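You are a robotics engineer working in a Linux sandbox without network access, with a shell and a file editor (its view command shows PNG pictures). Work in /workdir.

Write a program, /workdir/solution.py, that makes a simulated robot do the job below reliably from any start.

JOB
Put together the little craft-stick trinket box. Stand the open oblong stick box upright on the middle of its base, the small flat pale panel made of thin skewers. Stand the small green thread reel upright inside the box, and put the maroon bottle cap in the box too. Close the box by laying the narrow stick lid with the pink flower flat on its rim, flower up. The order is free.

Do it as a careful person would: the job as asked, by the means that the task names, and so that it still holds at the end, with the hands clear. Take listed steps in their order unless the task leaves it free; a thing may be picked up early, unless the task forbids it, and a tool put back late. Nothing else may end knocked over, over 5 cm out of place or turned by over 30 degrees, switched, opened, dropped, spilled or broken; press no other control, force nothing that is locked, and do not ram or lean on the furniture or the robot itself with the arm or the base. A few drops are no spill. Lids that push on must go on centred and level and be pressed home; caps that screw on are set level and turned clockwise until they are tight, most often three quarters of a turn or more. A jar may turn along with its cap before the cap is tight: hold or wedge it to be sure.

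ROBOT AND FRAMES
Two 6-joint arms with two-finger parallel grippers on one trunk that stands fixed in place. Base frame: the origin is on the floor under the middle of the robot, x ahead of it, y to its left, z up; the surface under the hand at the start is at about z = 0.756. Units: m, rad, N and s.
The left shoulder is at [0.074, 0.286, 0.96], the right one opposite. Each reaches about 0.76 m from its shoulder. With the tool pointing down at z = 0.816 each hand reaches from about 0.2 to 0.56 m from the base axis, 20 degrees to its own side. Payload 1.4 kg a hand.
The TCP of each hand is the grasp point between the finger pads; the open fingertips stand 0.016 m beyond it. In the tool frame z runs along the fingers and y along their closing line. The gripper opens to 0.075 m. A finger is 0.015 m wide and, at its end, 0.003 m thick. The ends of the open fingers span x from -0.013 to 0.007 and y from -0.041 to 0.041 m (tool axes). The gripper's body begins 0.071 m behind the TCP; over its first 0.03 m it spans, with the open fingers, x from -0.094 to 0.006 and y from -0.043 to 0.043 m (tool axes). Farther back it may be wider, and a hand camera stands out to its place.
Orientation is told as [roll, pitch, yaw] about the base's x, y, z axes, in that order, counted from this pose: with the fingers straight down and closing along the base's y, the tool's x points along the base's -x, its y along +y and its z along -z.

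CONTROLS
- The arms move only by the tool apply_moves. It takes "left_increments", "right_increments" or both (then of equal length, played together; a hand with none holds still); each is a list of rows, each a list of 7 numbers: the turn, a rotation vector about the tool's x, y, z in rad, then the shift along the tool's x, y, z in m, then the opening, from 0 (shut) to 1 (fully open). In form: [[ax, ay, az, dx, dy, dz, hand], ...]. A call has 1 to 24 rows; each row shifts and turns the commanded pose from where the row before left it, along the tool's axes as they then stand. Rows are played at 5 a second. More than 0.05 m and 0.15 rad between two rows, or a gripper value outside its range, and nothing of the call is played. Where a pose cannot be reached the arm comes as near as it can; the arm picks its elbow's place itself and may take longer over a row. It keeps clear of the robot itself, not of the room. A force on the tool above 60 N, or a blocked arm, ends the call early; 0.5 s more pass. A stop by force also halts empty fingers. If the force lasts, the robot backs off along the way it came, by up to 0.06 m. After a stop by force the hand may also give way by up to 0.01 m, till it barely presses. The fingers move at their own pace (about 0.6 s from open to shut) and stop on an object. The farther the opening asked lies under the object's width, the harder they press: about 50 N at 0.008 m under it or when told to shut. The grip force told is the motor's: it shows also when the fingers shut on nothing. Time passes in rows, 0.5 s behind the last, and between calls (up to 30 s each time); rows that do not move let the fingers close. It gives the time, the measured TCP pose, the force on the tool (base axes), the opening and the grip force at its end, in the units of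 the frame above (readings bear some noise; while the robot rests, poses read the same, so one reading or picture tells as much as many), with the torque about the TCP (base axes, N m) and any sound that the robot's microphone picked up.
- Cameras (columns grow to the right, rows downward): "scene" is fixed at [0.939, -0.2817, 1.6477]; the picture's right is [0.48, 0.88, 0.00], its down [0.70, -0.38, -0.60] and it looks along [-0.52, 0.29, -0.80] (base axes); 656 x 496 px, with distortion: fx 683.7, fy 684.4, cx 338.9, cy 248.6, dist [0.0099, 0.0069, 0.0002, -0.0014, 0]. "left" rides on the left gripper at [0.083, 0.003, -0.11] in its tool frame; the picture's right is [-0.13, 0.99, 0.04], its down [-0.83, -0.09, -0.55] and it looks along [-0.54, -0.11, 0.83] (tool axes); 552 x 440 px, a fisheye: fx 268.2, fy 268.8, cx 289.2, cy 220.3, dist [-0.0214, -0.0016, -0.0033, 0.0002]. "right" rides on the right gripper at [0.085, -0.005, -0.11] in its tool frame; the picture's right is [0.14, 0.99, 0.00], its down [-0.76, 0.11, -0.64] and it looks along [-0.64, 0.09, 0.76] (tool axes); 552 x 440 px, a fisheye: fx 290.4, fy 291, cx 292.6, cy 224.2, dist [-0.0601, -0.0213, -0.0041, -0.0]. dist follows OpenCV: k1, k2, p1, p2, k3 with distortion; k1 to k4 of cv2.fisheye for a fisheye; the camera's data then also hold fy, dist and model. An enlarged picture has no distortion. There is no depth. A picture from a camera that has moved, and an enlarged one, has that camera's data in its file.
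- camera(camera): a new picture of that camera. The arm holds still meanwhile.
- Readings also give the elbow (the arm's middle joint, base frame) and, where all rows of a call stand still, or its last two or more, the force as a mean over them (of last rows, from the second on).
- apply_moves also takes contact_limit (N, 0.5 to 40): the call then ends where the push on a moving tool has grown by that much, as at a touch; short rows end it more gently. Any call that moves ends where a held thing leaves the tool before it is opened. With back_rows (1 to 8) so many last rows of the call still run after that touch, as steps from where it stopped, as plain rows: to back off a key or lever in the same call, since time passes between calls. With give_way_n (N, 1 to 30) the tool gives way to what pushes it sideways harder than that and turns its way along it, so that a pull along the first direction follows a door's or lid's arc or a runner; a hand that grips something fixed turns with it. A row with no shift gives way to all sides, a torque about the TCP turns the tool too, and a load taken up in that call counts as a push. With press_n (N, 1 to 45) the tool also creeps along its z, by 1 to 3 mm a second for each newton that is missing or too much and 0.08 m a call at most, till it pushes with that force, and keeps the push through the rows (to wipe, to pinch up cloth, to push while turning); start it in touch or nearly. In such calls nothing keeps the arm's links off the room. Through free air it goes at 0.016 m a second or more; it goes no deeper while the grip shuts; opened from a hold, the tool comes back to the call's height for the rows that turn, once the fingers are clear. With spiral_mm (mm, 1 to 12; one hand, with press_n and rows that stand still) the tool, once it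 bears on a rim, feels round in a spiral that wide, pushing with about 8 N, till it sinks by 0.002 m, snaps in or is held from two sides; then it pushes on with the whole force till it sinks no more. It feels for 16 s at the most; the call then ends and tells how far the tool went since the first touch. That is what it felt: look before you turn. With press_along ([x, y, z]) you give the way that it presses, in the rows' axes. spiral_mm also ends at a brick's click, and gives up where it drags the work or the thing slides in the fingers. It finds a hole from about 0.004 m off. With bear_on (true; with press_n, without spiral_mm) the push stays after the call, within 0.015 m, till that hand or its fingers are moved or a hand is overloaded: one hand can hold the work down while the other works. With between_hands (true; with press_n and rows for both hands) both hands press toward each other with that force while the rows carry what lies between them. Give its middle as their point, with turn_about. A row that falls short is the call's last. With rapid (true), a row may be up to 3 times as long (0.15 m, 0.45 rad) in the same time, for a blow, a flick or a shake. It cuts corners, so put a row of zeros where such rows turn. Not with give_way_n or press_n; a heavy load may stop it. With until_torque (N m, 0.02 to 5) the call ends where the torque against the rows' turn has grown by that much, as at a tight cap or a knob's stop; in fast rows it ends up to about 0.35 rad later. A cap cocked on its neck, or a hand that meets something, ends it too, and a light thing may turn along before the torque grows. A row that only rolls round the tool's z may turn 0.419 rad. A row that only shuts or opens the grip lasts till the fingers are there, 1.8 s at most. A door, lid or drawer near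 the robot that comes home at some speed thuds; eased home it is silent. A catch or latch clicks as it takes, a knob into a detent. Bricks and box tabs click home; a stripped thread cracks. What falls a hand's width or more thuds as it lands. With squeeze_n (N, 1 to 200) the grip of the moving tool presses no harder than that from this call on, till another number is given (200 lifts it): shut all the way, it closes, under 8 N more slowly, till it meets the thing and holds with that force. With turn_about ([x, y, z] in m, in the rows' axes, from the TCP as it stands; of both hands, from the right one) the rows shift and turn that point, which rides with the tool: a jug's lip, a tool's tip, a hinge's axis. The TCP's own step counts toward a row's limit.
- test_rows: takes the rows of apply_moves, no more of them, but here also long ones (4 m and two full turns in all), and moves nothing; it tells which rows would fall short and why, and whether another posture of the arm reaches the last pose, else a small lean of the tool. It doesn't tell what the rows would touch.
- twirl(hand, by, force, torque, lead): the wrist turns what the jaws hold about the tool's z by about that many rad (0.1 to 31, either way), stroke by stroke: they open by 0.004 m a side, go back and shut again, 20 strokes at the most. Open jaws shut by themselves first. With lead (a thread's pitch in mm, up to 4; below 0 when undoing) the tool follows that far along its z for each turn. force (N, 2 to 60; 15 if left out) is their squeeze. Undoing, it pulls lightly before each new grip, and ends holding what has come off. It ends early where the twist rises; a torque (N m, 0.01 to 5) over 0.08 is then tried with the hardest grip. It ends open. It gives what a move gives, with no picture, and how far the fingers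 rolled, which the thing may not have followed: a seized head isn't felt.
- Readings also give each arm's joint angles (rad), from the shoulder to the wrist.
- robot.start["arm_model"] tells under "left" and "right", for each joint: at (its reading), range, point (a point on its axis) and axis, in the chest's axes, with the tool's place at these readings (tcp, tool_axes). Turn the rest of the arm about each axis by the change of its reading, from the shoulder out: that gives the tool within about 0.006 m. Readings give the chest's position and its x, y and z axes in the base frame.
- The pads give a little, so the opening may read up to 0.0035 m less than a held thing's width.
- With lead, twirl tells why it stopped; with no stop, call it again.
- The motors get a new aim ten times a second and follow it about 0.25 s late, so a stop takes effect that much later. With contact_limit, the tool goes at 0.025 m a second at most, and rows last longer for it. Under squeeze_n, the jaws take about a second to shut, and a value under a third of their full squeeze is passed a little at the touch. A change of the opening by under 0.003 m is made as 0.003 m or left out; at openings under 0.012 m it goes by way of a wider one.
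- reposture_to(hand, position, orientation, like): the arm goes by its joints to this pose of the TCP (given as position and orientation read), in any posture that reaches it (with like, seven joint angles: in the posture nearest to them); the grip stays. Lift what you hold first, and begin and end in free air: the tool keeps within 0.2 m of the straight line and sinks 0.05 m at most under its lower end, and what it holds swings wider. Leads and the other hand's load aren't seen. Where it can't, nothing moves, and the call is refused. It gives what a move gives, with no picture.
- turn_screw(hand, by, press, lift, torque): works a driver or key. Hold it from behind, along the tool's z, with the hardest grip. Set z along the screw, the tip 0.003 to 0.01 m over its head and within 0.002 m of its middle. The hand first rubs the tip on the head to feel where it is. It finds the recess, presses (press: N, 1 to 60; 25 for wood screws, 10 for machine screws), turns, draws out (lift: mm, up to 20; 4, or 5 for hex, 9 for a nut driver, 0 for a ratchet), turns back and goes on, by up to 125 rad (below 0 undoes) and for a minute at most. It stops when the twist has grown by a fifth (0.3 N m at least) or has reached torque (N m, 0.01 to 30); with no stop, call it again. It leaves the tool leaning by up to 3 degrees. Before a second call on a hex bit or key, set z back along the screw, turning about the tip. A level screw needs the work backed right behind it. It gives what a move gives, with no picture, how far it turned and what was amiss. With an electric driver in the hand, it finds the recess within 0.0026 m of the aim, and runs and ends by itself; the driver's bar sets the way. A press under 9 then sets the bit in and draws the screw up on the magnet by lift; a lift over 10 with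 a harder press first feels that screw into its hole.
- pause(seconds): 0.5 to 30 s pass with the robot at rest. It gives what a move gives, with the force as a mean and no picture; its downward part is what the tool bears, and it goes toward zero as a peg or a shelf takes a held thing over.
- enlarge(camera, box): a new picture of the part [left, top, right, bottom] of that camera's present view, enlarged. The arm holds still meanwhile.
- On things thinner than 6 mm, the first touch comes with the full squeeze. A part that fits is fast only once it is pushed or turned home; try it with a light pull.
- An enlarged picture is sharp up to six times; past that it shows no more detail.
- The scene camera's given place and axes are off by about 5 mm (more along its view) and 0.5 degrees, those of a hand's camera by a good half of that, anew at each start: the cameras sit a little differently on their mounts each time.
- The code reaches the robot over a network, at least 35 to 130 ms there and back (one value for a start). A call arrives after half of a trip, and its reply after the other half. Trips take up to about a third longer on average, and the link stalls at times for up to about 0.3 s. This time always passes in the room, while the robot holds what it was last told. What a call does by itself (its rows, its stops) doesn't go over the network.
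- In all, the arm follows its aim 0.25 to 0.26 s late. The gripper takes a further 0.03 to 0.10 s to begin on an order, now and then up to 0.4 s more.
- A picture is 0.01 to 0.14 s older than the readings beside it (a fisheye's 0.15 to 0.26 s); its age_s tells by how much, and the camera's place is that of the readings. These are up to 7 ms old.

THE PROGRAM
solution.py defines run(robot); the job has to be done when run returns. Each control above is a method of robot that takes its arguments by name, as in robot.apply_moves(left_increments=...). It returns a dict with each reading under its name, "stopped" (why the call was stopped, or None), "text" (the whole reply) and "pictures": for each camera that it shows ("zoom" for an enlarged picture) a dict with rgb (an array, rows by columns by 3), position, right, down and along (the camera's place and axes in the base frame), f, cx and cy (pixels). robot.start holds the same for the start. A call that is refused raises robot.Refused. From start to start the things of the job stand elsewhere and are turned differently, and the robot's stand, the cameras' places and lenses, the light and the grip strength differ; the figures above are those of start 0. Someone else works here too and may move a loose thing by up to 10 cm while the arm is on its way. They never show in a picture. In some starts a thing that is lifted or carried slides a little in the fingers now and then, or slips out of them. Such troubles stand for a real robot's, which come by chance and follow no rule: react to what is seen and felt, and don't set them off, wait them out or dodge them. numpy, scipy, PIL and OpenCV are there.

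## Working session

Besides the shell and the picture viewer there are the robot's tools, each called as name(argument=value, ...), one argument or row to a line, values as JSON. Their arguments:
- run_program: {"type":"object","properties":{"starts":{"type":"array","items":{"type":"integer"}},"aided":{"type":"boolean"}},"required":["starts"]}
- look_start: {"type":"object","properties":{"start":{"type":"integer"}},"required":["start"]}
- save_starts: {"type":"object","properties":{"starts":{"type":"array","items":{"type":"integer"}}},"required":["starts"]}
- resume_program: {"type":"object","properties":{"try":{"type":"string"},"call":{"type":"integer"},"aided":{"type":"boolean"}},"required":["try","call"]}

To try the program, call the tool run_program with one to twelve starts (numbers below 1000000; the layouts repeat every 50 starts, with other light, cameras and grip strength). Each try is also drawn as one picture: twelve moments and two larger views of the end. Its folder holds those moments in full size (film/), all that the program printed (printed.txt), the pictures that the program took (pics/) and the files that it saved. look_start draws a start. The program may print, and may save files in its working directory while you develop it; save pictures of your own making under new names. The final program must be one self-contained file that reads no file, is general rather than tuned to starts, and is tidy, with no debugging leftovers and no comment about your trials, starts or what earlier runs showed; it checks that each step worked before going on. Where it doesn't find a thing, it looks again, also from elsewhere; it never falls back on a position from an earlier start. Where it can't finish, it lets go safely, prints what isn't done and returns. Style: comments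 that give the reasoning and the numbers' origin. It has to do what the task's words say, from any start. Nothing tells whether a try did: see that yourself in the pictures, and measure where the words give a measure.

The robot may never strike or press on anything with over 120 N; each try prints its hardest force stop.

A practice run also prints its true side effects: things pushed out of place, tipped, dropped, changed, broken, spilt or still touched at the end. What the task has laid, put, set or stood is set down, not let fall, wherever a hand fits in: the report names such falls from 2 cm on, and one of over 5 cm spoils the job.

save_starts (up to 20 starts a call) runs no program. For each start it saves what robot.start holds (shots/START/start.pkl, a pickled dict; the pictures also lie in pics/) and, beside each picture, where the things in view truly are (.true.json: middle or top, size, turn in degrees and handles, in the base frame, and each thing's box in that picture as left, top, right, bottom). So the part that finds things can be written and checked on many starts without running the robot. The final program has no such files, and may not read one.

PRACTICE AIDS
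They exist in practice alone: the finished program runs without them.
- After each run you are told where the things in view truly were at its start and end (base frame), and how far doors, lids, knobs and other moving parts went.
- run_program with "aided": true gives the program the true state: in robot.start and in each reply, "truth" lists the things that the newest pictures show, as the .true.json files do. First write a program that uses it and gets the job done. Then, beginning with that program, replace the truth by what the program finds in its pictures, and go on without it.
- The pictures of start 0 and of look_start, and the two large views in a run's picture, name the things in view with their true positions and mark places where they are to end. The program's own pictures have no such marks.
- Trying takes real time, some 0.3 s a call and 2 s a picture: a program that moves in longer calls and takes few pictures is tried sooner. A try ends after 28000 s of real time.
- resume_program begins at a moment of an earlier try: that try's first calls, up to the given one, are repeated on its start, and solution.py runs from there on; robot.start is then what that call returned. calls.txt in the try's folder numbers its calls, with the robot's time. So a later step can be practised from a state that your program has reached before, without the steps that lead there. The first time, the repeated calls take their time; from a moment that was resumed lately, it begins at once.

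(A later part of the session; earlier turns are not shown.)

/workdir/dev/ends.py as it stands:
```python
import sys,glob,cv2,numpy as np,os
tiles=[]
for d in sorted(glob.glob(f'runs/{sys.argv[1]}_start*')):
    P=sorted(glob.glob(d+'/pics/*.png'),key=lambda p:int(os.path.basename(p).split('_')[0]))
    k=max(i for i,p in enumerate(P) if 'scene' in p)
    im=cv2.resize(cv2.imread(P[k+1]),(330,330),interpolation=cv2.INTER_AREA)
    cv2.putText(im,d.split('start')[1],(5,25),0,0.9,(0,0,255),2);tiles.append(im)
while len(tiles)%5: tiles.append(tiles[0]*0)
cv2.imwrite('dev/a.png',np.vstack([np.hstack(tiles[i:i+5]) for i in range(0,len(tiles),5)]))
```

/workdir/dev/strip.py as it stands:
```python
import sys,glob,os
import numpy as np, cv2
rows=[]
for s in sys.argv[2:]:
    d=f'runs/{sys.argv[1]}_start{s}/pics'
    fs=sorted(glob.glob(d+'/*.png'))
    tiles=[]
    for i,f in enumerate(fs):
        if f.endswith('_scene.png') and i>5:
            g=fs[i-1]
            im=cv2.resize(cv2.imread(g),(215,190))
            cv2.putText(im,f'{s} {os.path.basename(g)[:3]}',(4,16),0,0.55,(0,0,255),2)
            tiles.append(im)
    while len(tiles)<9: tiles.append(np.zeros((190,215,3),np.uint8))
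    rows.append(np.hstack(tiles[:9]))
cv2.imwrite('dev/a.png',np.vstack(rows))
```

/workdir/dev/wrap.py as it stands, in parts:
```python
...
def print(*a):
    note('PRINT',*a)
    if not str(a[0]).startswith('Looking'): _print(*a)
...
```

run_program(
  starts=[10989,653656,785009,753145,105954,263939,34786,412677,464224,714769,160337,257162],
)

```text
start 10989: the program ran to its end; ended at 390 s after 482 calls; force stops 0; side effects: none; picture: runs/057_start10989/film.png
truly, at the start (base frame, m): stick box middle [0.55, -0.15, 0.791], turned 8.0 degrees; middle of the skewer panel, across the skewers top [0.573, 0.02, 0.775], turned 70.0 degrees; green thread reel middle [0.47, 0.002, 0.778], turned 174.0 degrees; stick box top [0.551, -0.153, 0.777], turned 12.0 degrees; maroon bottle cap middle [0.61, 0.256, 0.774], turned -122.0 degrees; flower lid middle [0.412, -0.157, 0.781], turned -15.0 degrees; peg lever middle [0.453, 0.099, 0.779], turned to -0.0 degrees (shut 0.0, open 16.0); clamping peg middle [0.454, 0.106, 0.771], turned -96.0 degrees; skewer panel middle [0.573, 0.02, 0.772], turned 70.0 degrees
truly, at the end (base frame, m): stick box middle [0.576, 0.022, 0.798], turned 154.0 degrees; green thread reel middle [0.557, 0.032, 0.794], turned -106.0 degrees; stick box top [0.576, 0.024, 0.784], turned 158.0 degrees; maroon bottle cap middle [0.591, 0.02, 0.79], turned 155.0 degrees; flower lid middle [0.574, 0.022, 0.833], turned -18.0 degrees; cotton rag middle [0.577, 0.595, 0.769], its own corners [[0.432, 0.73, 0.77], [0.44, 0.47, 0.77], [0.705, 0.471, 0.769], [0.698, 0.73, 0.77]], 100% lying open
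truly, parts that move: peg lever turns from 0 (shut) to 16 (open) degrees: -0 at the start, -0 to -0 on the way, -0 at the end
The trinket box is put together.

start 653656: the program ran to its end; ended at 393 s after 465 calls; force stops 0; side effects: none; picture: runs/057_start653656/film.png
truly, at the start (base frame, m): stick box middle [0.618, -0.288, 0.778], turned 180.0 degrees; middle of the skewer panel, across the skewers top [0.623, -0.153, 0.763], turned -15.0 degrees; green thread reel middle [0.579, 0.116, 0.765], turned 5.0 degrees; stick box top [0.618, -0.285, 0.765], turned -176.0 degrees; maroon bottle cap middle [0.437, 0.201, 0.761], turned -153.0 degrees; flower lid middle [0.424, -0.189, 0.769], turned 12.0 degrees; peg lever middle [0.487, 0.051, 0.766], turned to -0.0 degrees (shut 0.0, open 16.0); clamping peg middle [0.487, 0.057, 0.759], turned -90.0 degrees; skewer panel middle [0.623, -0.153, 0.759], turned -15.0 degrees
truly, at the end (base frame, m): stick box middle [0.624, -0.149, 0.785], turned 68.0 degrees; middle of the skewer panel, across the skewers top [0.623, -0.153, 0.763], turned -15.0 degrees; green thread reel middle [0.633, -0.129, 0.782], turned -103.0 degrees; stick box top [0.627, -0.15, 0.772], turned 73.0 degrees; maroon bottle cap middle [0.62, -0.167, 0.778], turned 34.0 degrees; flower lid middle [0.63, -0.148, 0.821], turned 76.0 degrees; cotton rag middle [0.518, 0.705, 0.756], its own corners [[0.36, 0.824, 0.757], [0.394, 0.566, 0.758], [0.658, 0.594, 0.756], [0.625, 0.851, 0.758]], 100% lying open
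truly, parts that move: peg lever turns from 0 (shut) to 16 (open) degrees: -0 at the start, -0 to -0 on the way, -0 at the end
The trinket box is put together.

start 785009: the program ran to its end; ended at 480 s after 605 calls; force stops 0; side effects: none; picture: runs/057_start785009/film.png
truly, at the start (base frame, m): stick box middle [0.572, -0.239, 0.778], turned 108.0 degrees; middle of the skewer panel, across the skewers top [0.577, -0.046, 0.763], turned -167.0 degrees; green thread reel middle [0.618, 0.102, 0.766], turned -41.0 degrees; stick box top [0.575, -0.238, 0.765], turned 112.0 degrees; maroon bottle cap middle [0.424, 0.109, 0.762], turned -67.0 degrees; flower lid middle [0.378, -0.229, 0.769], turned 148.0 degrees; peg lever middle [0.503, -0.001, 0.767], turned to -0.0 degrees (shut 0.0, open 16.0); clamping peg middle [0.503, 0.006, 0.759], turned -95.0 degrees; skewer panel middle [0.577, -0.046, 0.759], turned -167.0 degrees; wood chip middle [0.716, -0.334, 0.834], turned -120.0 degrees
truly, at the end (base frame, m): stick box middle [0.575, -0.047, 0.785], turned 97.0 degrees; middle of the skewer panel, across the skewers top [0.577, -0.046, 0.763], turned -167.0 degrees; green thread reel middle [0.574, -0.027, 0.782], turned -105.0 degrees; stick box top [0.577, -0.047, 0.772], turned 102.0 degrees; maroon bottle cap middle [0.581, -0.068, 0.778], turned -107.0 degrees; flower lid middle [0.582, -0.044, 0.821], turned 106.0 degrees
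truly, parts that move: peg lever turns from 0 (shut) to 16 (open) degrees: -0 at the start, -0 to -0 on the way, -0 at the end
Looking again, since something is in the way of the lid.
The trinket box is put together.

start 753145: the program ran to its end; ended at 364 s after 423 calls; force stops 0; side effects: none; picture: runs/057_start753145/film.png
truly, at the start (base frame, m): stick box middle [0.565, -0.294, 0.778], turned -124.0 degrees; middle of the skewer panel, across the skewers top [0.586, -0.073, 0.762], turned 108.0 degrees; green thread reel middle [0.578, 0.159, 0.765], turned -122.0 degrees; stick box top [0.563, -0.293, 0.764], turned -120.0 degrees; maroon bottle cap middle [0.468, 0.158, 0.761], turned -95.0 degrees; flower lid middle [0.411, -0.316, 0.768], turned 121.0 degrees; peg lever middle [0.469, 0.047, 0.766], turned to -0.0 degrees (shut 0.0, open 16.0); clamping peg middle [0.469, 0.054, 0.759], turned -89.0 degrees; skewer panel middle [0.586, -0.073, 0.759], turned 108.0 degrees
truly, at the end (base frame, m): stick box middle [0.588, -0.073, 0.785], turned 11.0 degrees; middle of the skewer panel, across the skewers top [0.586, -0.073, 0.762], turned 108.0 degrees; green thread reel middle [0.61, -0.072, 0.781], turned 72.0 degrees; stick box top [0.589, -0.076, 0.771], turned 16.0 degrees; maroon bottle cap middle [0.57, -0.077, 0.777], turned 91.0 degrees; flower lid middle [0.583, -0.076, 0.82], turned -158.0 degrees
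truly, parts that move: peg lever turns from 0 (shut) to 16 (open) degrees: -0 at the start, -0 to -0 on the way, -0 at the end
The trinket box is put together.

start 105954: the program ran to its end; ended at 274 s after 365 calls; force stops 0; side effects: none; picture: runs/057_start105954/film.png
truly, at the start (base frame, m): stick box middle [0.487, -0.128, 0.791], turned -106.0 degrees; middle of the skewer panel, across the skewers top [0.52, 0.02, 0.775], turned -62.0 degrees; green thread reel middle [0.498, 0.162, 0.778], turned 26.0 degrees; stick box top [0.484, -0.128, 0.777], turned -102.0 degrees; maroon bottle cap middle [0.456, 0.346, 0.774], turned 108.0 degrees; flower lid middle [0.339, -0.171, 0.781], turned -13.0 degrees; peg lever middle [0.366, 0.105, 0.779], turned to -0.0 degrees (shut 0.0, open 16.0); clamping peg middle [0.366, 0.111, 0.772], turned -85.0 degrees; skewer panel middle [0.52, 0.02, 0.772], turned -62.0 degrees
truly, at the end (base frame, m): stick box middle [0.514, 0.021, 0.798], turned -160.0 degrees; middle of the skewer panel, across the skewers top [0.515, 0.02, 0.775], turned -62.0 degrees; green thread reel middle [0.495, 0.017, 0.794], turned 50.0 degrees; stick box top [0.513, 0.024, 0.784], turned -156.0 degrees; maroon bottle cap middle [0.533, 0.029, 0.79], turned 59.0 degrees; flower lid middle [0.516, 0.024, 0.833], turned 28.0 degrees; cotton rag middle [0.388, 0.708, 0.769], its own corners [[0.22, 0.813, 0.77], [0.276, 0.559, 0.77], [0.537, 0.609, 0.769], [0.482, 0.863, 0.77]], 100% lying open
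truly, parts that move: peg lever turns from 0 (shut) to 16 (open) degrees: -0 at the start, -0 to -0 on the way, -0 at the end
The trinket box is put together.

start 263939: the program ran to its end; ended at 361 s after 464 calls; force stops 0; side effects: none; picture: runs/057_start263939/film.png
truly, at the start (base frame, m): stick box middle [0.55, -0.15, 0.791], turned 8.0 degrees; middle of the skewer panel, across the skewers top [0.573, 0.02, 0.775], turned 70.0 degrees; green thread reel middle [0.47, 0.001, 0.778], turned 174.0 degrees; stick box top [0.551, -0.153, 0.777], turned 12.0 degrees; maroon bottle cap middle [0.61, 0.256, 0.774], turned -122.0 degrees; flower lid middle [0.412, -0.158, 0.781], turned -15.0 degrees; peg lever middle [0.453, 0.099, 0.779], turned to -0.0 degrees (shut 0.0, open 16.0); clamping peg middle [0.454, 0.106, 0.771], turned -96.0 degrees; skewer panel middle [0.573, 0.02, 0.772], turned 70.0 degrees
truly, at the end (base frame, m): stick box middle [0.572, 0.023, 0.798], turned 152.0 degrees; green thread reel middle [0.553, 0.035, 0.794], turned -138.0 degrees; stick box top [0.573, 0.025, 0.784], turned 156.0 degrees; maroon bottle cap middle [0.591, 0.016, 0.79], turned -94.0 degrees; flower lid middle [0.573, 0.023, 0.833], turned -20.0 degrees; cotton rag middle [0.577, 0.595, 0.769], its own corners [[0.432, 0.73, 0.77], [0.44, 0.469, 0.77], [0.705, 0.471, 0.769], [0.698, 0.73, 0.77]], 100% lying open
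truly, parts that move: peg lever turns from 0 (shut) to 16 (open) degrees: -0 at the start, -0 to -0 on the way, -0 at the end
The trinket box is put together.

start 34786: the program ran to its end; ended at 590 s after 694 calls; force stops 0; side effects: none; picture: runs/057_start34786/film.png
truly, at the start (base frame, m): stick box middle [0.574, -0.181, 0.786], turned -84.0 degrees; middle of the skewer panel, across the skewers top [0.589, 0.019, 0.77], turned -138.0 degrees; green thread reel middle [0.4, 0.173, 0.773], turned -147.0 degrees; stick box top [0.572, -0.182, 0.772], turned -79.0 degrees; maroon bottle cap middle [0.528, 0.256, 0.769], turned -150.0 degrees; flower lid middle [0.408, -0.045, 0.776], turned -96.0 degrees; peg lever middle [0.44, 0.131, 0.774], turned to -0.0 degrees (shut 0.0, open 16.0); clamping peg middle [0.44, 0.137, 0.767], turned -91.0 degrees; skewer panel middle [0.589, 0.019, 0.767], turned -138.0 degrees
truly, at the end (base frame, m): stick box middle [0.608, -0.028, 0.793], turned 137.0 degrees; green thread reel middle [0.59, -0.017, 0.789], turned 159.0 degrees; maroon bottle cap middle [0.624, -0.041, 0.785], turned 92.0 degrees; flower lid middle [0.604, -0.029, 0.828], turned -38.0 degrees; cotton rag middle [0.52, 0.72, 0.764], its own corners [[0.363, 0.841, 0.765], [0.394, 0.582, 0.765], [0.658, 0.608, 0.764], [0.628, 0.865, 0.765]], 100% lying open
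truly, parts that move: peg lever turns from 0 (shut) to 16 (open) degrees: -0 at the start, -0 to -0 on the way, -0 at the end
Looking again, since the box cannot be put there with this grip.
The trinket box is put together.

start 412677: the program ran to its end; ended at 381 s after 477 calls; force stops 0; side effects: none; picture: runs/057_start412677/film.png
truly, at the start (base frame, m): stick box middle [0.571, -0.28, 0.777], turned -118.0 degrees; middle of the skewer panel, across the skewers top [0.479, -0.113, 0.762], turned 16.0 degrees; green thread reel middle [0.548, 0.007, 0.765], turned -29.0 degrees; stick box top [0.569, -0.279, 0.764], turned -113.0 degrees; maroon bottle cap middle [0.447, 0.173, 0.761], turned -57.0 degrees; flower lid middle [0.384, -0.288, 0.768], turned 13.0 degrees; peg lever middle [0.496, 0.003, 0.765], turned to -0.0 degrees (shut 0.0, open 16.0); clamping peg middle [0.496, 0.01, 0.758], turned -93.0 degrees; skewer panel middle [0.479, -0.113, 0.758], turned 16.0 degrees; wood chip middle [0.7, -0.321, 0.833], turned -118.0 degrees
truly, at the end (base frame, m): stick box middle [0.482, -0.118, 0.784], turned -80.0 degrees; green thread reel middle [0.484, -0.14, 0.781], turned 45.0 degrees; maroon bottle cap middle [0.473, -0.1, 0.777], turned -57.0 degrees; flower lid middle [0.481, -0.119, 0.82], turned -70.0 degrees; cotton rag middle [0.524, 0.657, 0.755], its own corners [[0.372, 0.784, 0.756], [0.393, 0.525, 0.757], [0.657, 0.539, 0.755], [0.638, 0.798, 0.757]], 100% lying open
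truly, parts that move: peg lever turns from 0 (shut) to 16 (open) degrees: -0 at the start, -0 to -0 on the way, -0 at the end
Looking again, since the fingers do not get down beside the box.
Looking again, since the right arm stopped: stopped in row 15 (right hand): the held thing left the tool; the commanded pose is now the measured one.
The trinket box is put together.

start 464224: the program ran to its end; ended at 451 s after 530 calls; force stops 0; side effects: none; picture: runs/057_start464224/film.png
truly, at the start (base frame, m): stick box middle [0.475, -0.325, 0.773], turned -17.0 degrees; middle of the skewer panel, across the skewers top [0.578, -0.17, 0.758], turned -133.0 degrees; green thread reel middle [0.526, 0.015, 0.761], turned 100.0 degrees; stick box top [0.474, -0.328, 0.76], turned -13.0 degrees; maroon bottle cap middle [0.508, 0.137, 0.757], turned 155.0 degrees; flower lid middle [0.355, -0.304, 0.764], turned 114.0 degrees; peg lever middle [0.411, -0.065, 0.762], turned to -0.0 degrees (shut 0.0, open 16.0); clamping peg middle [0.411, -0.059, 0.754], turned -91.0 degrees; skewer panel middle [0.578, -0.17, 0.754], turned -133.0 degrees
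truly, at the end (base frame, m): stick box middle [0.575, -0.17, 0.78], turned 129.0 degrees; middle of the skewer panel, across the skewers top [0.578, -0.17, 0.758], turned -133.0 degrees; green thread reel middle [0.563, -0.153, 0.777], turned 40.0 degrees; stick box top [0.577, -0.168, 0.767], turned 134.0 degrees; maroon bottle cap middle [0.59, -0.182, 0.773], turned 45.0 degrees; flower lid middle [0.579, -0.166, 0.816], turned 139.0 degrees
truly, parts that move: peg lever turns from 0 (shut) to 16 (open) degrees: -0 at the start, -0 to -0 on the way, -0 at the end
Looking again, since the box is not where it was.
Looking again, since the right arm stopped: stopped in row 11 (right hand): the held thing left the tool; the commanded pose is now the measured one.
The trinket box is put together.

start 714769: the program ran to its end; ended at 330 s after 439 calls; force stops 0; side effects: none; picture: runs/057_start714769/film.png
truly, at the start (base frame, m): stick box middle [0.473, -0.152, 0.78], turned -21.0 degrees; middle of the skewer panel, across the skewers top [0.523, 0.16, 0.764], turned -15.0 degrees; green thread reel middle [0.4, 0.302, 0.767], turned -80.0 degrees; stick box top [0.472, -0.155, 0.766], turned -16.0 degrees; maroon bottle cap middle [0.366, 0.365, 0.763], turned 132.0 degrees; flower lid middle [0.407, -0.037, 0.77], turned -139.0 degrees; peg lever middle [0.434, 0.201, 0.768], turned to -0.0 degrees (shut 0.0, open 16.0); clamping peg middle [0.433, 0.208, 0.76], turned -85.0 degrees; skewer panel middle [0.523, 0.16, 0.761], turned -15.0 degrees
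truly, at the end (base frame, m): stick box middle [0.525, 0.158, 0.787], turned -112.0 degrees; middle of the skewer panel, across the skewers top [0.525, 0.16, 0.764], turned -15.0 degrees; green thread reel middle [0.516, 0.138, 0.783], turned -82.0 degrees; stick box top [0.523, 0.159, 0.773], turned -107.0 degrees; maroon bottle cap middle [0.532, 0.177, 0.779], turned -167.0 degrees; flower lid middle [0.522, 0.16, 0.822], turned -103.0 degrees; cotton rag middle [0.459, 0.713, 0.758], its own corners [[0.29, 0.817, 0.759], [0.349, 0.563, 0.759], [0.609, 0.616, 0.758], [0.551, 0.869, 0.759]], 100% lying open
truly, parts that move: peg lever turns from 0 (shut) to 16 (open) degrees: -0 at the start, -0 to -0 on the way, -0 at the end
The trinket box is put together.

start 160337: the program ran to its end; ended at 308 s after 402 calls; force stops 0; side effects: none; picture: runs/057_start160337/film.png
truly, at the start (base frame, m): stick box middle [0.494, -0.219, 0.788], turned 98.0 degrees; middle of the skewer panel, across the skewers top [0.458, 0.038, 0.772], turned -156.0 degrees; green thread reel middle [0.468, 0.297, 0.775], turned 110.0 degrees; stick box top [0.496, -0.219, 0.774], turned 102.0 degrees; maroon bottle cap middle [0.377, 0.308, 0.771], turned -82.0 degrees; flower lid middle [0.334, -0.187, 0.778], turned -20.0 degrees; peg lever middle [0.371, 0.122, 0.776], turned to -0.0 degrees (shut 0.0, open 16.0); clamping peg middle [0.371, 0.129, 0.768], turned -89.0 degrees; skewer panel middle [0.458, 0.038, 0.768], turned -156.0 degrees; pen stand with a star middle [0.674, 0.072, 0.807], turned -73.0 degrees
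truly, at the end (base frame, m): stick box middle [0.461, 0.037, 0.795], turned 108.0 degrees; middle of the skewer panel, across the skewers top [0.458, 0.038, 0.772], turned -156.0 degrees; green thread reel middle [0.456, 0.058, 0.791], turned 38.0 degrees; stick box top [0.463, 0.038, 0.781], turned 113.0 degrees; maroon bottle cap middle [0.468, 0.023, 0.787], turned -106.0 degrees; flower lid middle [0.464, 0.035, 0.83], turned -61.0 degrees; cotton rag middle [0.431, 0.663, 0.766], its own corners [[0.269, 0.778, 0.766], [0.31, 0.521, 0.767], [0.573, 0.556, 0.766], [0.533, 0.812, 0.767]], 100% lying open
truly, parts that move: peg lever turns from 0 (shut) to 16 (open) degrees: -0 at the start, -0 to -0 on the way, -0 at the end
The trinket box is put together.

start 257162: the program ran to its end; ended at 271 s after 358 calls; force stops 0; side effects: none; picture: runs/057_start257162/film.png
truly, at the start (base frame, m): stick box middle [0.519, -0.017, 0.792], turned 49.0 degrees; middle of the skewer panel, across the skewers top [0.528, 0.133, 0.777], turned -94.0 degrees; green thread reel middle [0.479, 0.33, 0.78], turned -138.0 degrees; stick box top [0.522, -0.018, 0.779], turned 53.0 degrees; maroon bottle cap middle [0.336, 0.381, 0.776], turned -70.0 degrees; flower lid middle [0.403, 0.019, 0.783], turned -83.0 degrees; peg lever middle [0.41, 0.212, 0.781], turned to -0.0 degrees (shut 0.0, open 16.0); clamping peg middle [0.409, 0.218, 0.773], turned -85.0 degrees; skewer panel middle [0.528, 0.133, 0.773], turned -94.0 degrees
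truly, at the end (base frame, m): stick box middle [0.525, 0.131, 0.799], turned 171.0 degrees; middle of the skewer panel, across the skewers top [0.528, 0.133, 0.777], turned -94.0 degrees; green thread reel middle [0.503, 0.137, 0.796], turned -143.0 degrees; stick box top [0.525, 0.134, 0.786], turned 175.0 degrees; maroon bottle cap middle [0.544, 0.13, 0.792], turned 158.0 degrees; flower lid middle [0.523, 0.134, 0.835], turned -179.0 degrees
truly, parts that move: peg lever turns from 0 (shut) to 16 (open) degrees: -0 at the start, -0 to -0 on the way, -0 at the end
The trinket box is put together.
```

```bash
cd /workdir && python dev/ends.py 057 && cp dev/a.png dev/ends057.png && python dev/strip.py 057 34786 412677 464224 785009 && cp dev/a.png dev/strip057.png && python -c "
from PIL import Image
for n in ('ends057','strip057'): print(Image.open(f'dev/{n}.png').size)"; for s in 34786 412677 464224 785009; do echo == $s; cat runs/057_start$s/printed.txt; done
```

```text
(1650, 990)
(1935, 760)
== 34786
Looking again, since the box cannot be put there with this grip.
The trinket box is put together.
== 412677
Looking again, since the fingers do not get down beside the box.
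Looking again, since the right arm stopped: stopped in row 15 (right hand): the held thing left the tool; the commanded pose is now the measured one.
The trinket box is put together.
== 464224
Looking again, since the box is not where it was.
Looking again, since the right arm stopped: stopped in row 11 (right hand): the held thing left the tool; the commanded pose is now the measured one.
The trinket box is put together.
== 785009
Looking again, since something is in the way of the lid.
The trinket box is put together.
```

View /workdir/runs/057_start34786/film.png

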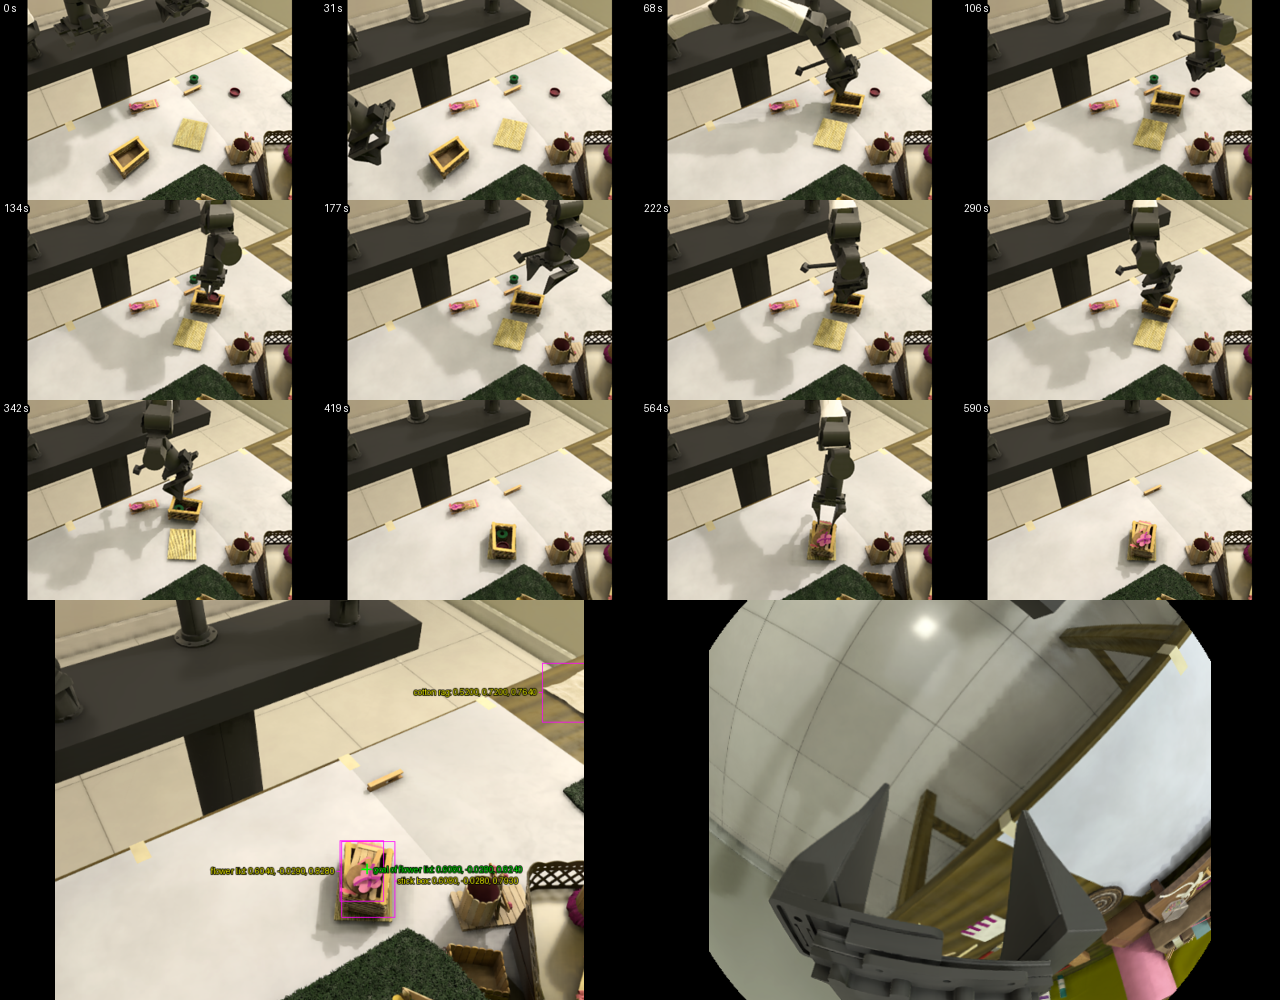

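View /workdir/dev/ends057.png

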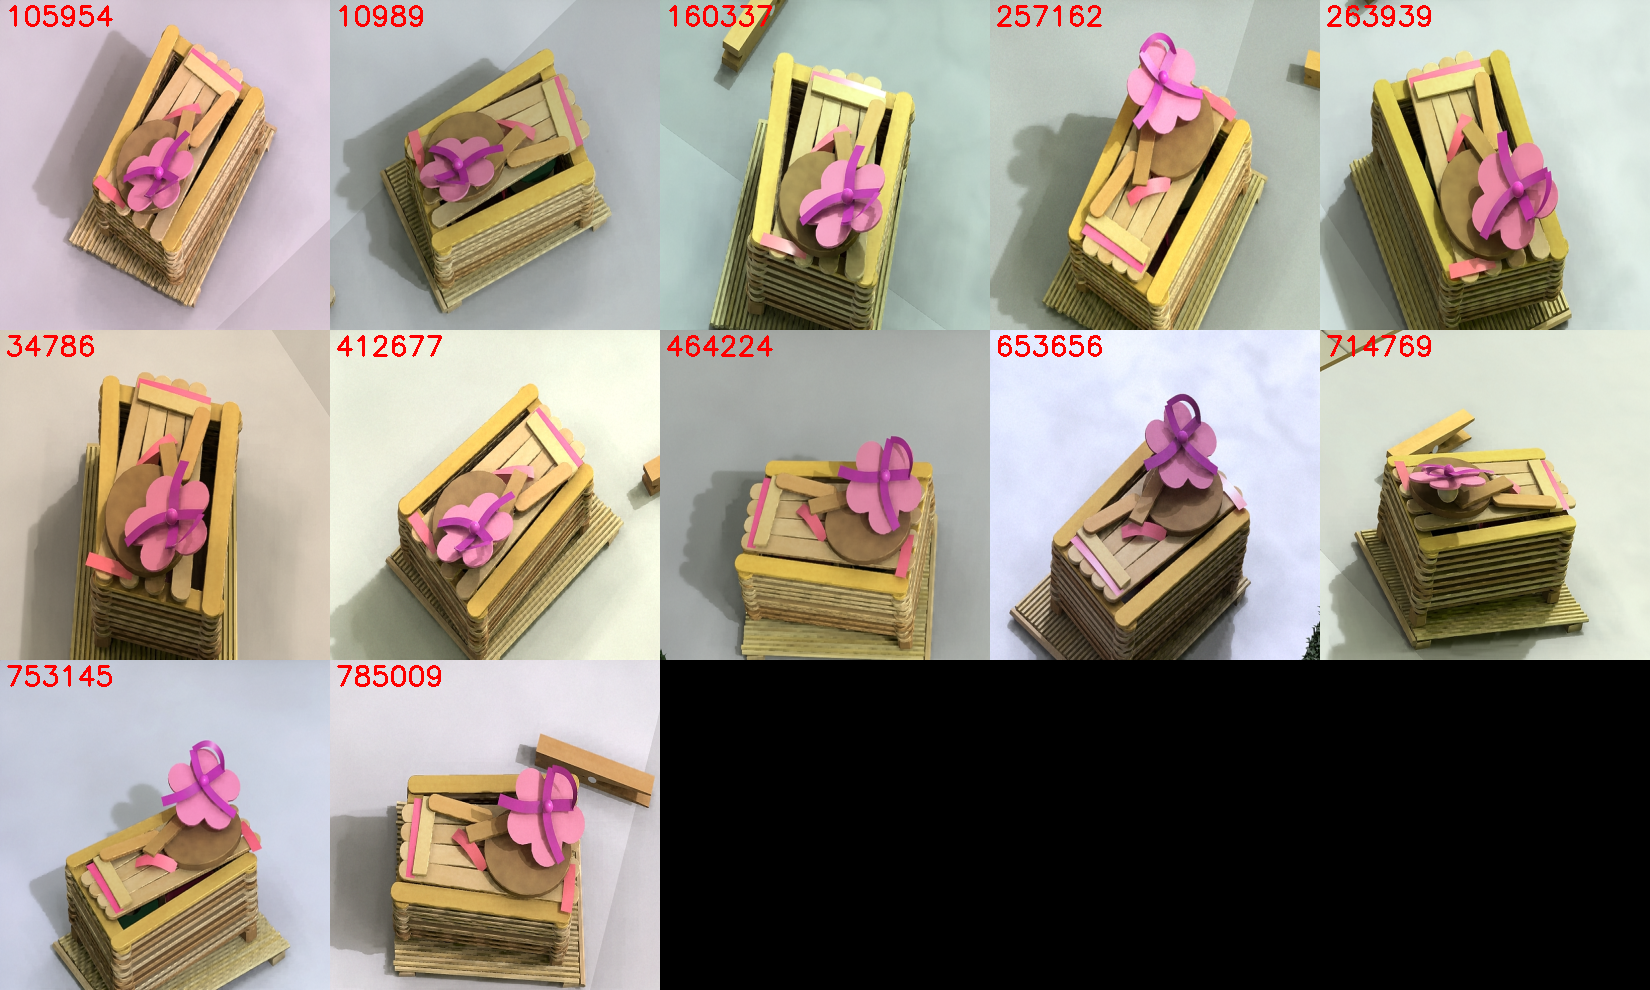

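View /workdir/dev/strip057.png

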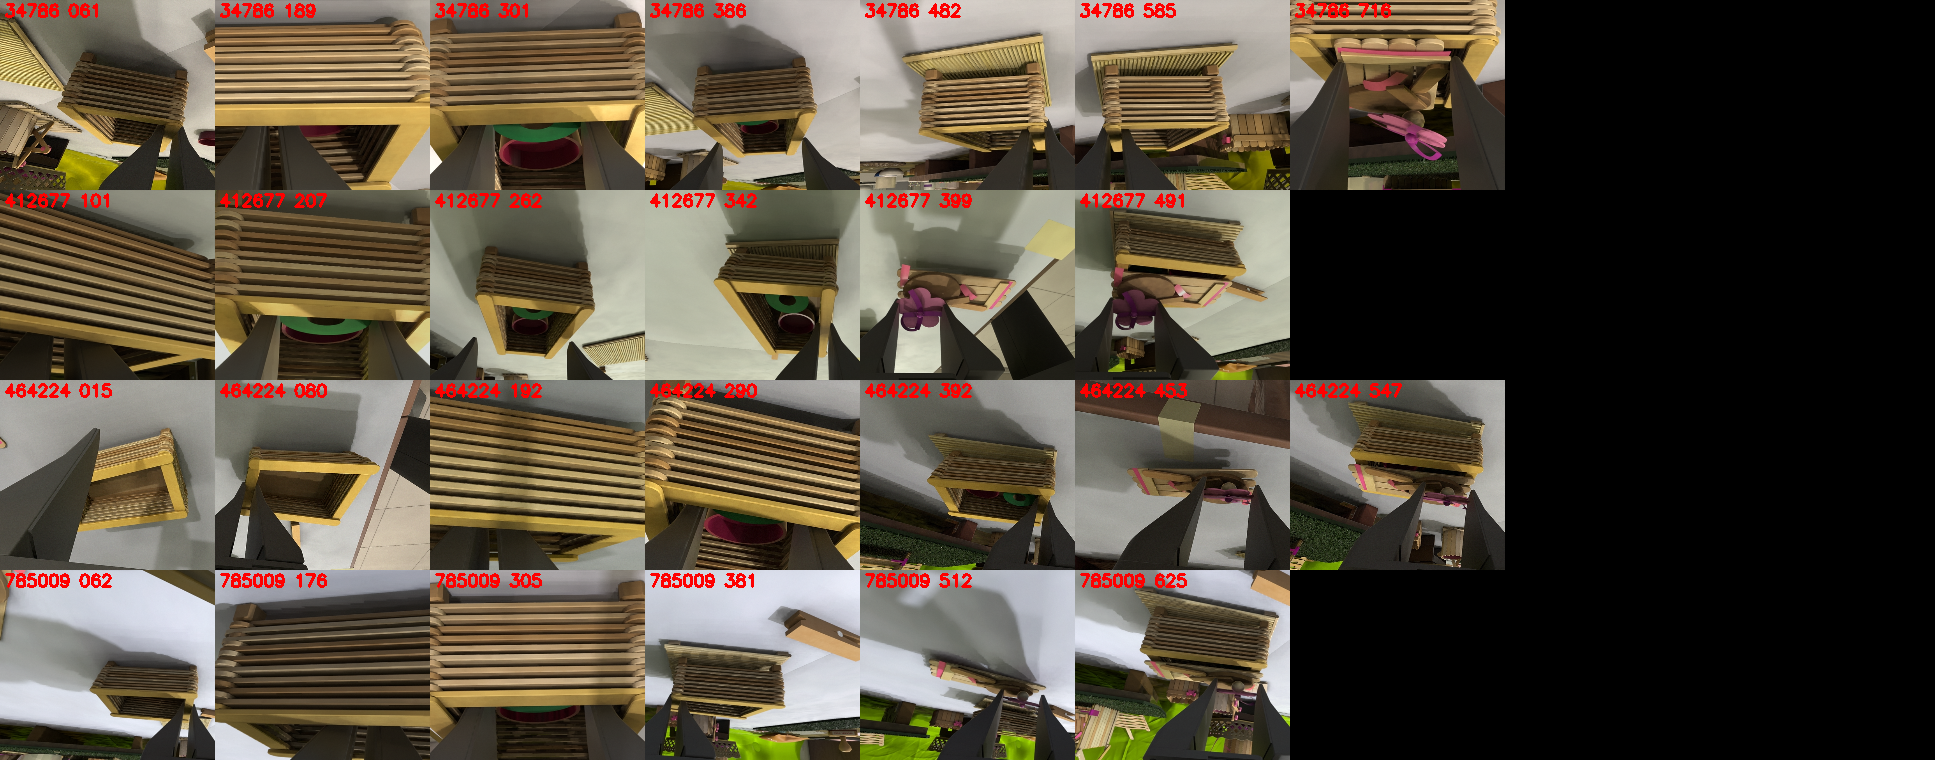

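```bash
cd /workdir && ls runs/057_start34786 && ls runs/057_start34786/pics | grep -v json | tr '\n' ' ' | head -c 3500; echo; ls runs/057_start34786/film; awk 'NR<=3' runs/057_start34786/calls.txt; grep -n -i -E "scene" runs/057_start34786/calls.txt | cut -c1-140 | head -70
```

```text
calls.txt
film
film.png
pics
printed.txt
solution.py
000_left.png 000_right.png 000_scene.png 004_scene.png 005_zoom.png 006_zoom.png 007_zoom.png 008_zoom.png 010_zoom.png 014_zoom.png 015_right.png 016_zoom.png 020_zoom.png 022_zoom.png 024_zoom.png 026_zoom.png 029_zoom.png 031_zoom.png 033_zoom.png 035_zoom.png 037_zoom.png 042_zoom.png 045_zoom.png 046_zoom.png 048_zoom.png 050_zoom.png 052_zoom.png 054_zoom.png 057_zoom.png 059_zoom.png 061_zoom.png 073_scene.png 074_zoom.png 075_zoom.png 076_zoom.png 077_zoom.png 078_zoom.png 079_zoom.png 082_zoom.png 083_left.png 084_zoom.png 088_zoom.png 090_zoom.png 092_zoom.png 094_zoom.png 097_zoom.png 099_zoom.png 101_zoom.png 103_zoom.png 108_zoom.png 111_zoom.png 112_left.png 113_zoom.png 114_zoom.png 115_zoom.png 118_zoom.png 119_zoom.png 120_zoom.png 122_zoom.png 123_zoom.png 125_zoom.png 126_zoom.png 128_zoom.png 129_zoom.png 131_zoom.png 132_zoom.png 134_zoom.png 135_zoom.png 138_zoom.png 139_zoom.png 141_zoom.png 142_zoom.png 144_zoom.png 145_zoom.png 147_zoom.png 148_zoom.png 150_zoom.png 151_zoom.png 153_zoom.png 154_zoom.png 157_zoom.png 158_zoom.png 160_zoom.png 161_zoom.png 163_zoom.png 164_zoom.png 166_zoom.png 167_zoom.png 169_zoom.png 170_zoom.png 172_zoom.png 173_zoom.png 176_zoom.png 177_zoom.png 179_zoom.png 180_zoom.png 182_zoom.png 183_zoom.png 185_zoom.png 186_zoom.png 188_zoom.png 189_zoom.png 200_scene.png 201_zoom.png 202_zoom.png 203_zoom.png 204_zoom.png 205_zoom.png 206_zoom.png 207_zoom.png 208_zoom.png 209_zoom.png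 212_zoom.png 213_left.png 214_zoom.png 215_left.png 216_zoom.png 219_left.png 220_zoom.png 222_zoom.png 224_zoom.png 226_zoom.png 228_zoom.png 230_zoom.png 232_zoom.png 234_zoom.png 239_zoom.png 242_zoom.png 243_left.png 244_zoom.png 247_zoom.png 248_zoom.png 249_zoom.png 251_zoom.png 252_zoom.png 254_zoom.png 255_zoom.png 257_zoom.png 258_zoom.png 260_zoom.png 261_zoom.png 263_zoom.png 264_zoom.png 266_zoom.png 267_zoom.png 269_zoom.png 270_zoom.png 272_zoom.png 273_zoom.png 276_zoom.png 277_zoom.png 279_zoom.png 280_zoom.png 282_zoom.png 283_zoom.png 285_zoom.png 286_zoom.png 288_zoom.png 289_zoom.png 291_zoom.png 292_zoom.png 294_zoom.png 295_zoom.png 297_zoom.png 298_zoom.png 300_zoom.png 301_zoom.png 314_scene.png 315_zoom.png 316_zoom.png 317_zoom.png 318_zoom.png 319_zoom.png 320_zoom.png 321_zoom.png 322_zoom.png 323_zoom.png 324_zoom.png 325_zoom.png 326_zoom.png 327_zoom.png 331_left.png 332_zoom.png 333_left.png 334_zoom.png 335_zoom.png 336_zoom.png 337_zoom.png 338_zoom.png 339_left.png 340_zoom.png 344_left.png 345_zoom.png 347_zoom.png 349_zoom.png 351_zoom.png 353_zoom.png 355_zoom.png 357_zoom.png 359_zoom.png 363_zoom.png 367_zoom.png 368_left.png 369_zoom.png 374_zoom.png 375_zoom.png 378_zoom.png 380_zoom.png 382_zoom.png 384_zoom.png 386_zoom.png 397_scene.png 398_zoom.png 399_zoom.png 400_zoom.png 401_zoom.png 402_zoom.png 403_zoom.png 404_zoom.png 405_zoom.png 406_zoom.png 407_zoom.png 408_zoom.png 411_left.png 412_zoom.png 413_left.png 414_zoom.png 415_left.png 416_zoom.png 419_left.png 420_zoom.png 421_zoom.png 423_zoom.png 425_zoom.png 427_zoom.png 429_zoom.png 431_zoom.png 433_zoom.png 435_zoom.png 437_zoom.png 439_zoom.png 441_zoom.png 443_zoom.png 448_zoom.png 451_zoom.png 452_left.png 453_zoom.png 455_zoom.png 456_zoom.png 457_zoom.png 459_zoom.png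 460_zoom.png 462_zoom.png 463_zoom.png 465_zoom.png 466_zoom.png 468_zoom.png 469_zoom.png 471_zoom.png 472_zoom.png 475_zoom.png 476_zoom.png 478_zoom.png 479_zoom.png 481_zoom.png 482_zoom.png 492_scene.png 493_zoom.png 494_zoo
00_0s.png
01_31s.png
02_68s.png
03_106s.png
04_134s.png
05_177s.png
06_222s.png
07_290s.png
08_342s.png
09_419s.png
10_564s.png
11_590s.png
1 4.1 s apply_moves
2 8.0 s apply_moves
3 8.1 s camera
```

```bash
cd /workdir && python - <<'E'
from PIL import Image, ImageDraw
import glob, os
d='runs/057_start34786/'
names=['pics/314_scene.png','film/07_290s.png','pics/397_scene.png','pics/492_scene.png','pics/331_left.png','pics/339_left.png','pics/344_left.png','pics/368_left.png','pics/374_zoom.png','pics/375_zoom.png','pics/378_zoom.png','pics/386_zoom.png']
W,H=480,370
im=Image.new('RGB',(4*W,3*H))
for i,n in enumerate(names):
    p=Image.open(d+n).convert('RGB').resize((W,H)); ImageDraw.Draw(p).text((5,5),n,fill=(255,0,0))
    im.paste(p,(i%4*W,i//4*H))
im.save('dev/a.png')
E
sed -n '345,385p' runs/057_start34786/calls.txt | tr '\n' ';'
```

```text
345 304.9 s enlarge;346 305.8 s apply_moves;347 305.9 s enlarge;348 306.8 s apply_moves;349 306.9 s enlarge;350 307.8 s apply_moves;351 308.0 s enlarge;352 308.9 s apply_moves;353 309.0 s enlarge;354 309.9 s apply_moves;355 310.0 s enlarge;356 311.7 s apply_moves;357 312.6 s apply_moves;358 313.6 s apply_moves;359 314.7 s apply_moves;360 315.7 s apply_moves;361 316.8 s apply_moves;362 317.6 s apply_moves;363 323.0 s apply_moves;364 324.1 s apply_moves;365 324.2 s camera;366 324.4 s enlarge;367 324.6 s enlarge;368 326.2 s enlarge;369 326.7 s enlarge;370 327.5 s enlarge;371 328.1 s enlarge;372 328.3 s enlarge;373 328.5 s enlarge;374 329.1 s enlarge;375 329.2 s enlarge;376 329.4 s enlarge;377 335.1 s apply_moves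;378 336.6 s apply_moves;379 336.7 s camera;380 337.2 s enlarge;381 337.4 s camera;382 337.6 s enlarge;383 337.8 s camera;384 337.9 s enlarge;385 342.2 s apply_moves;
```

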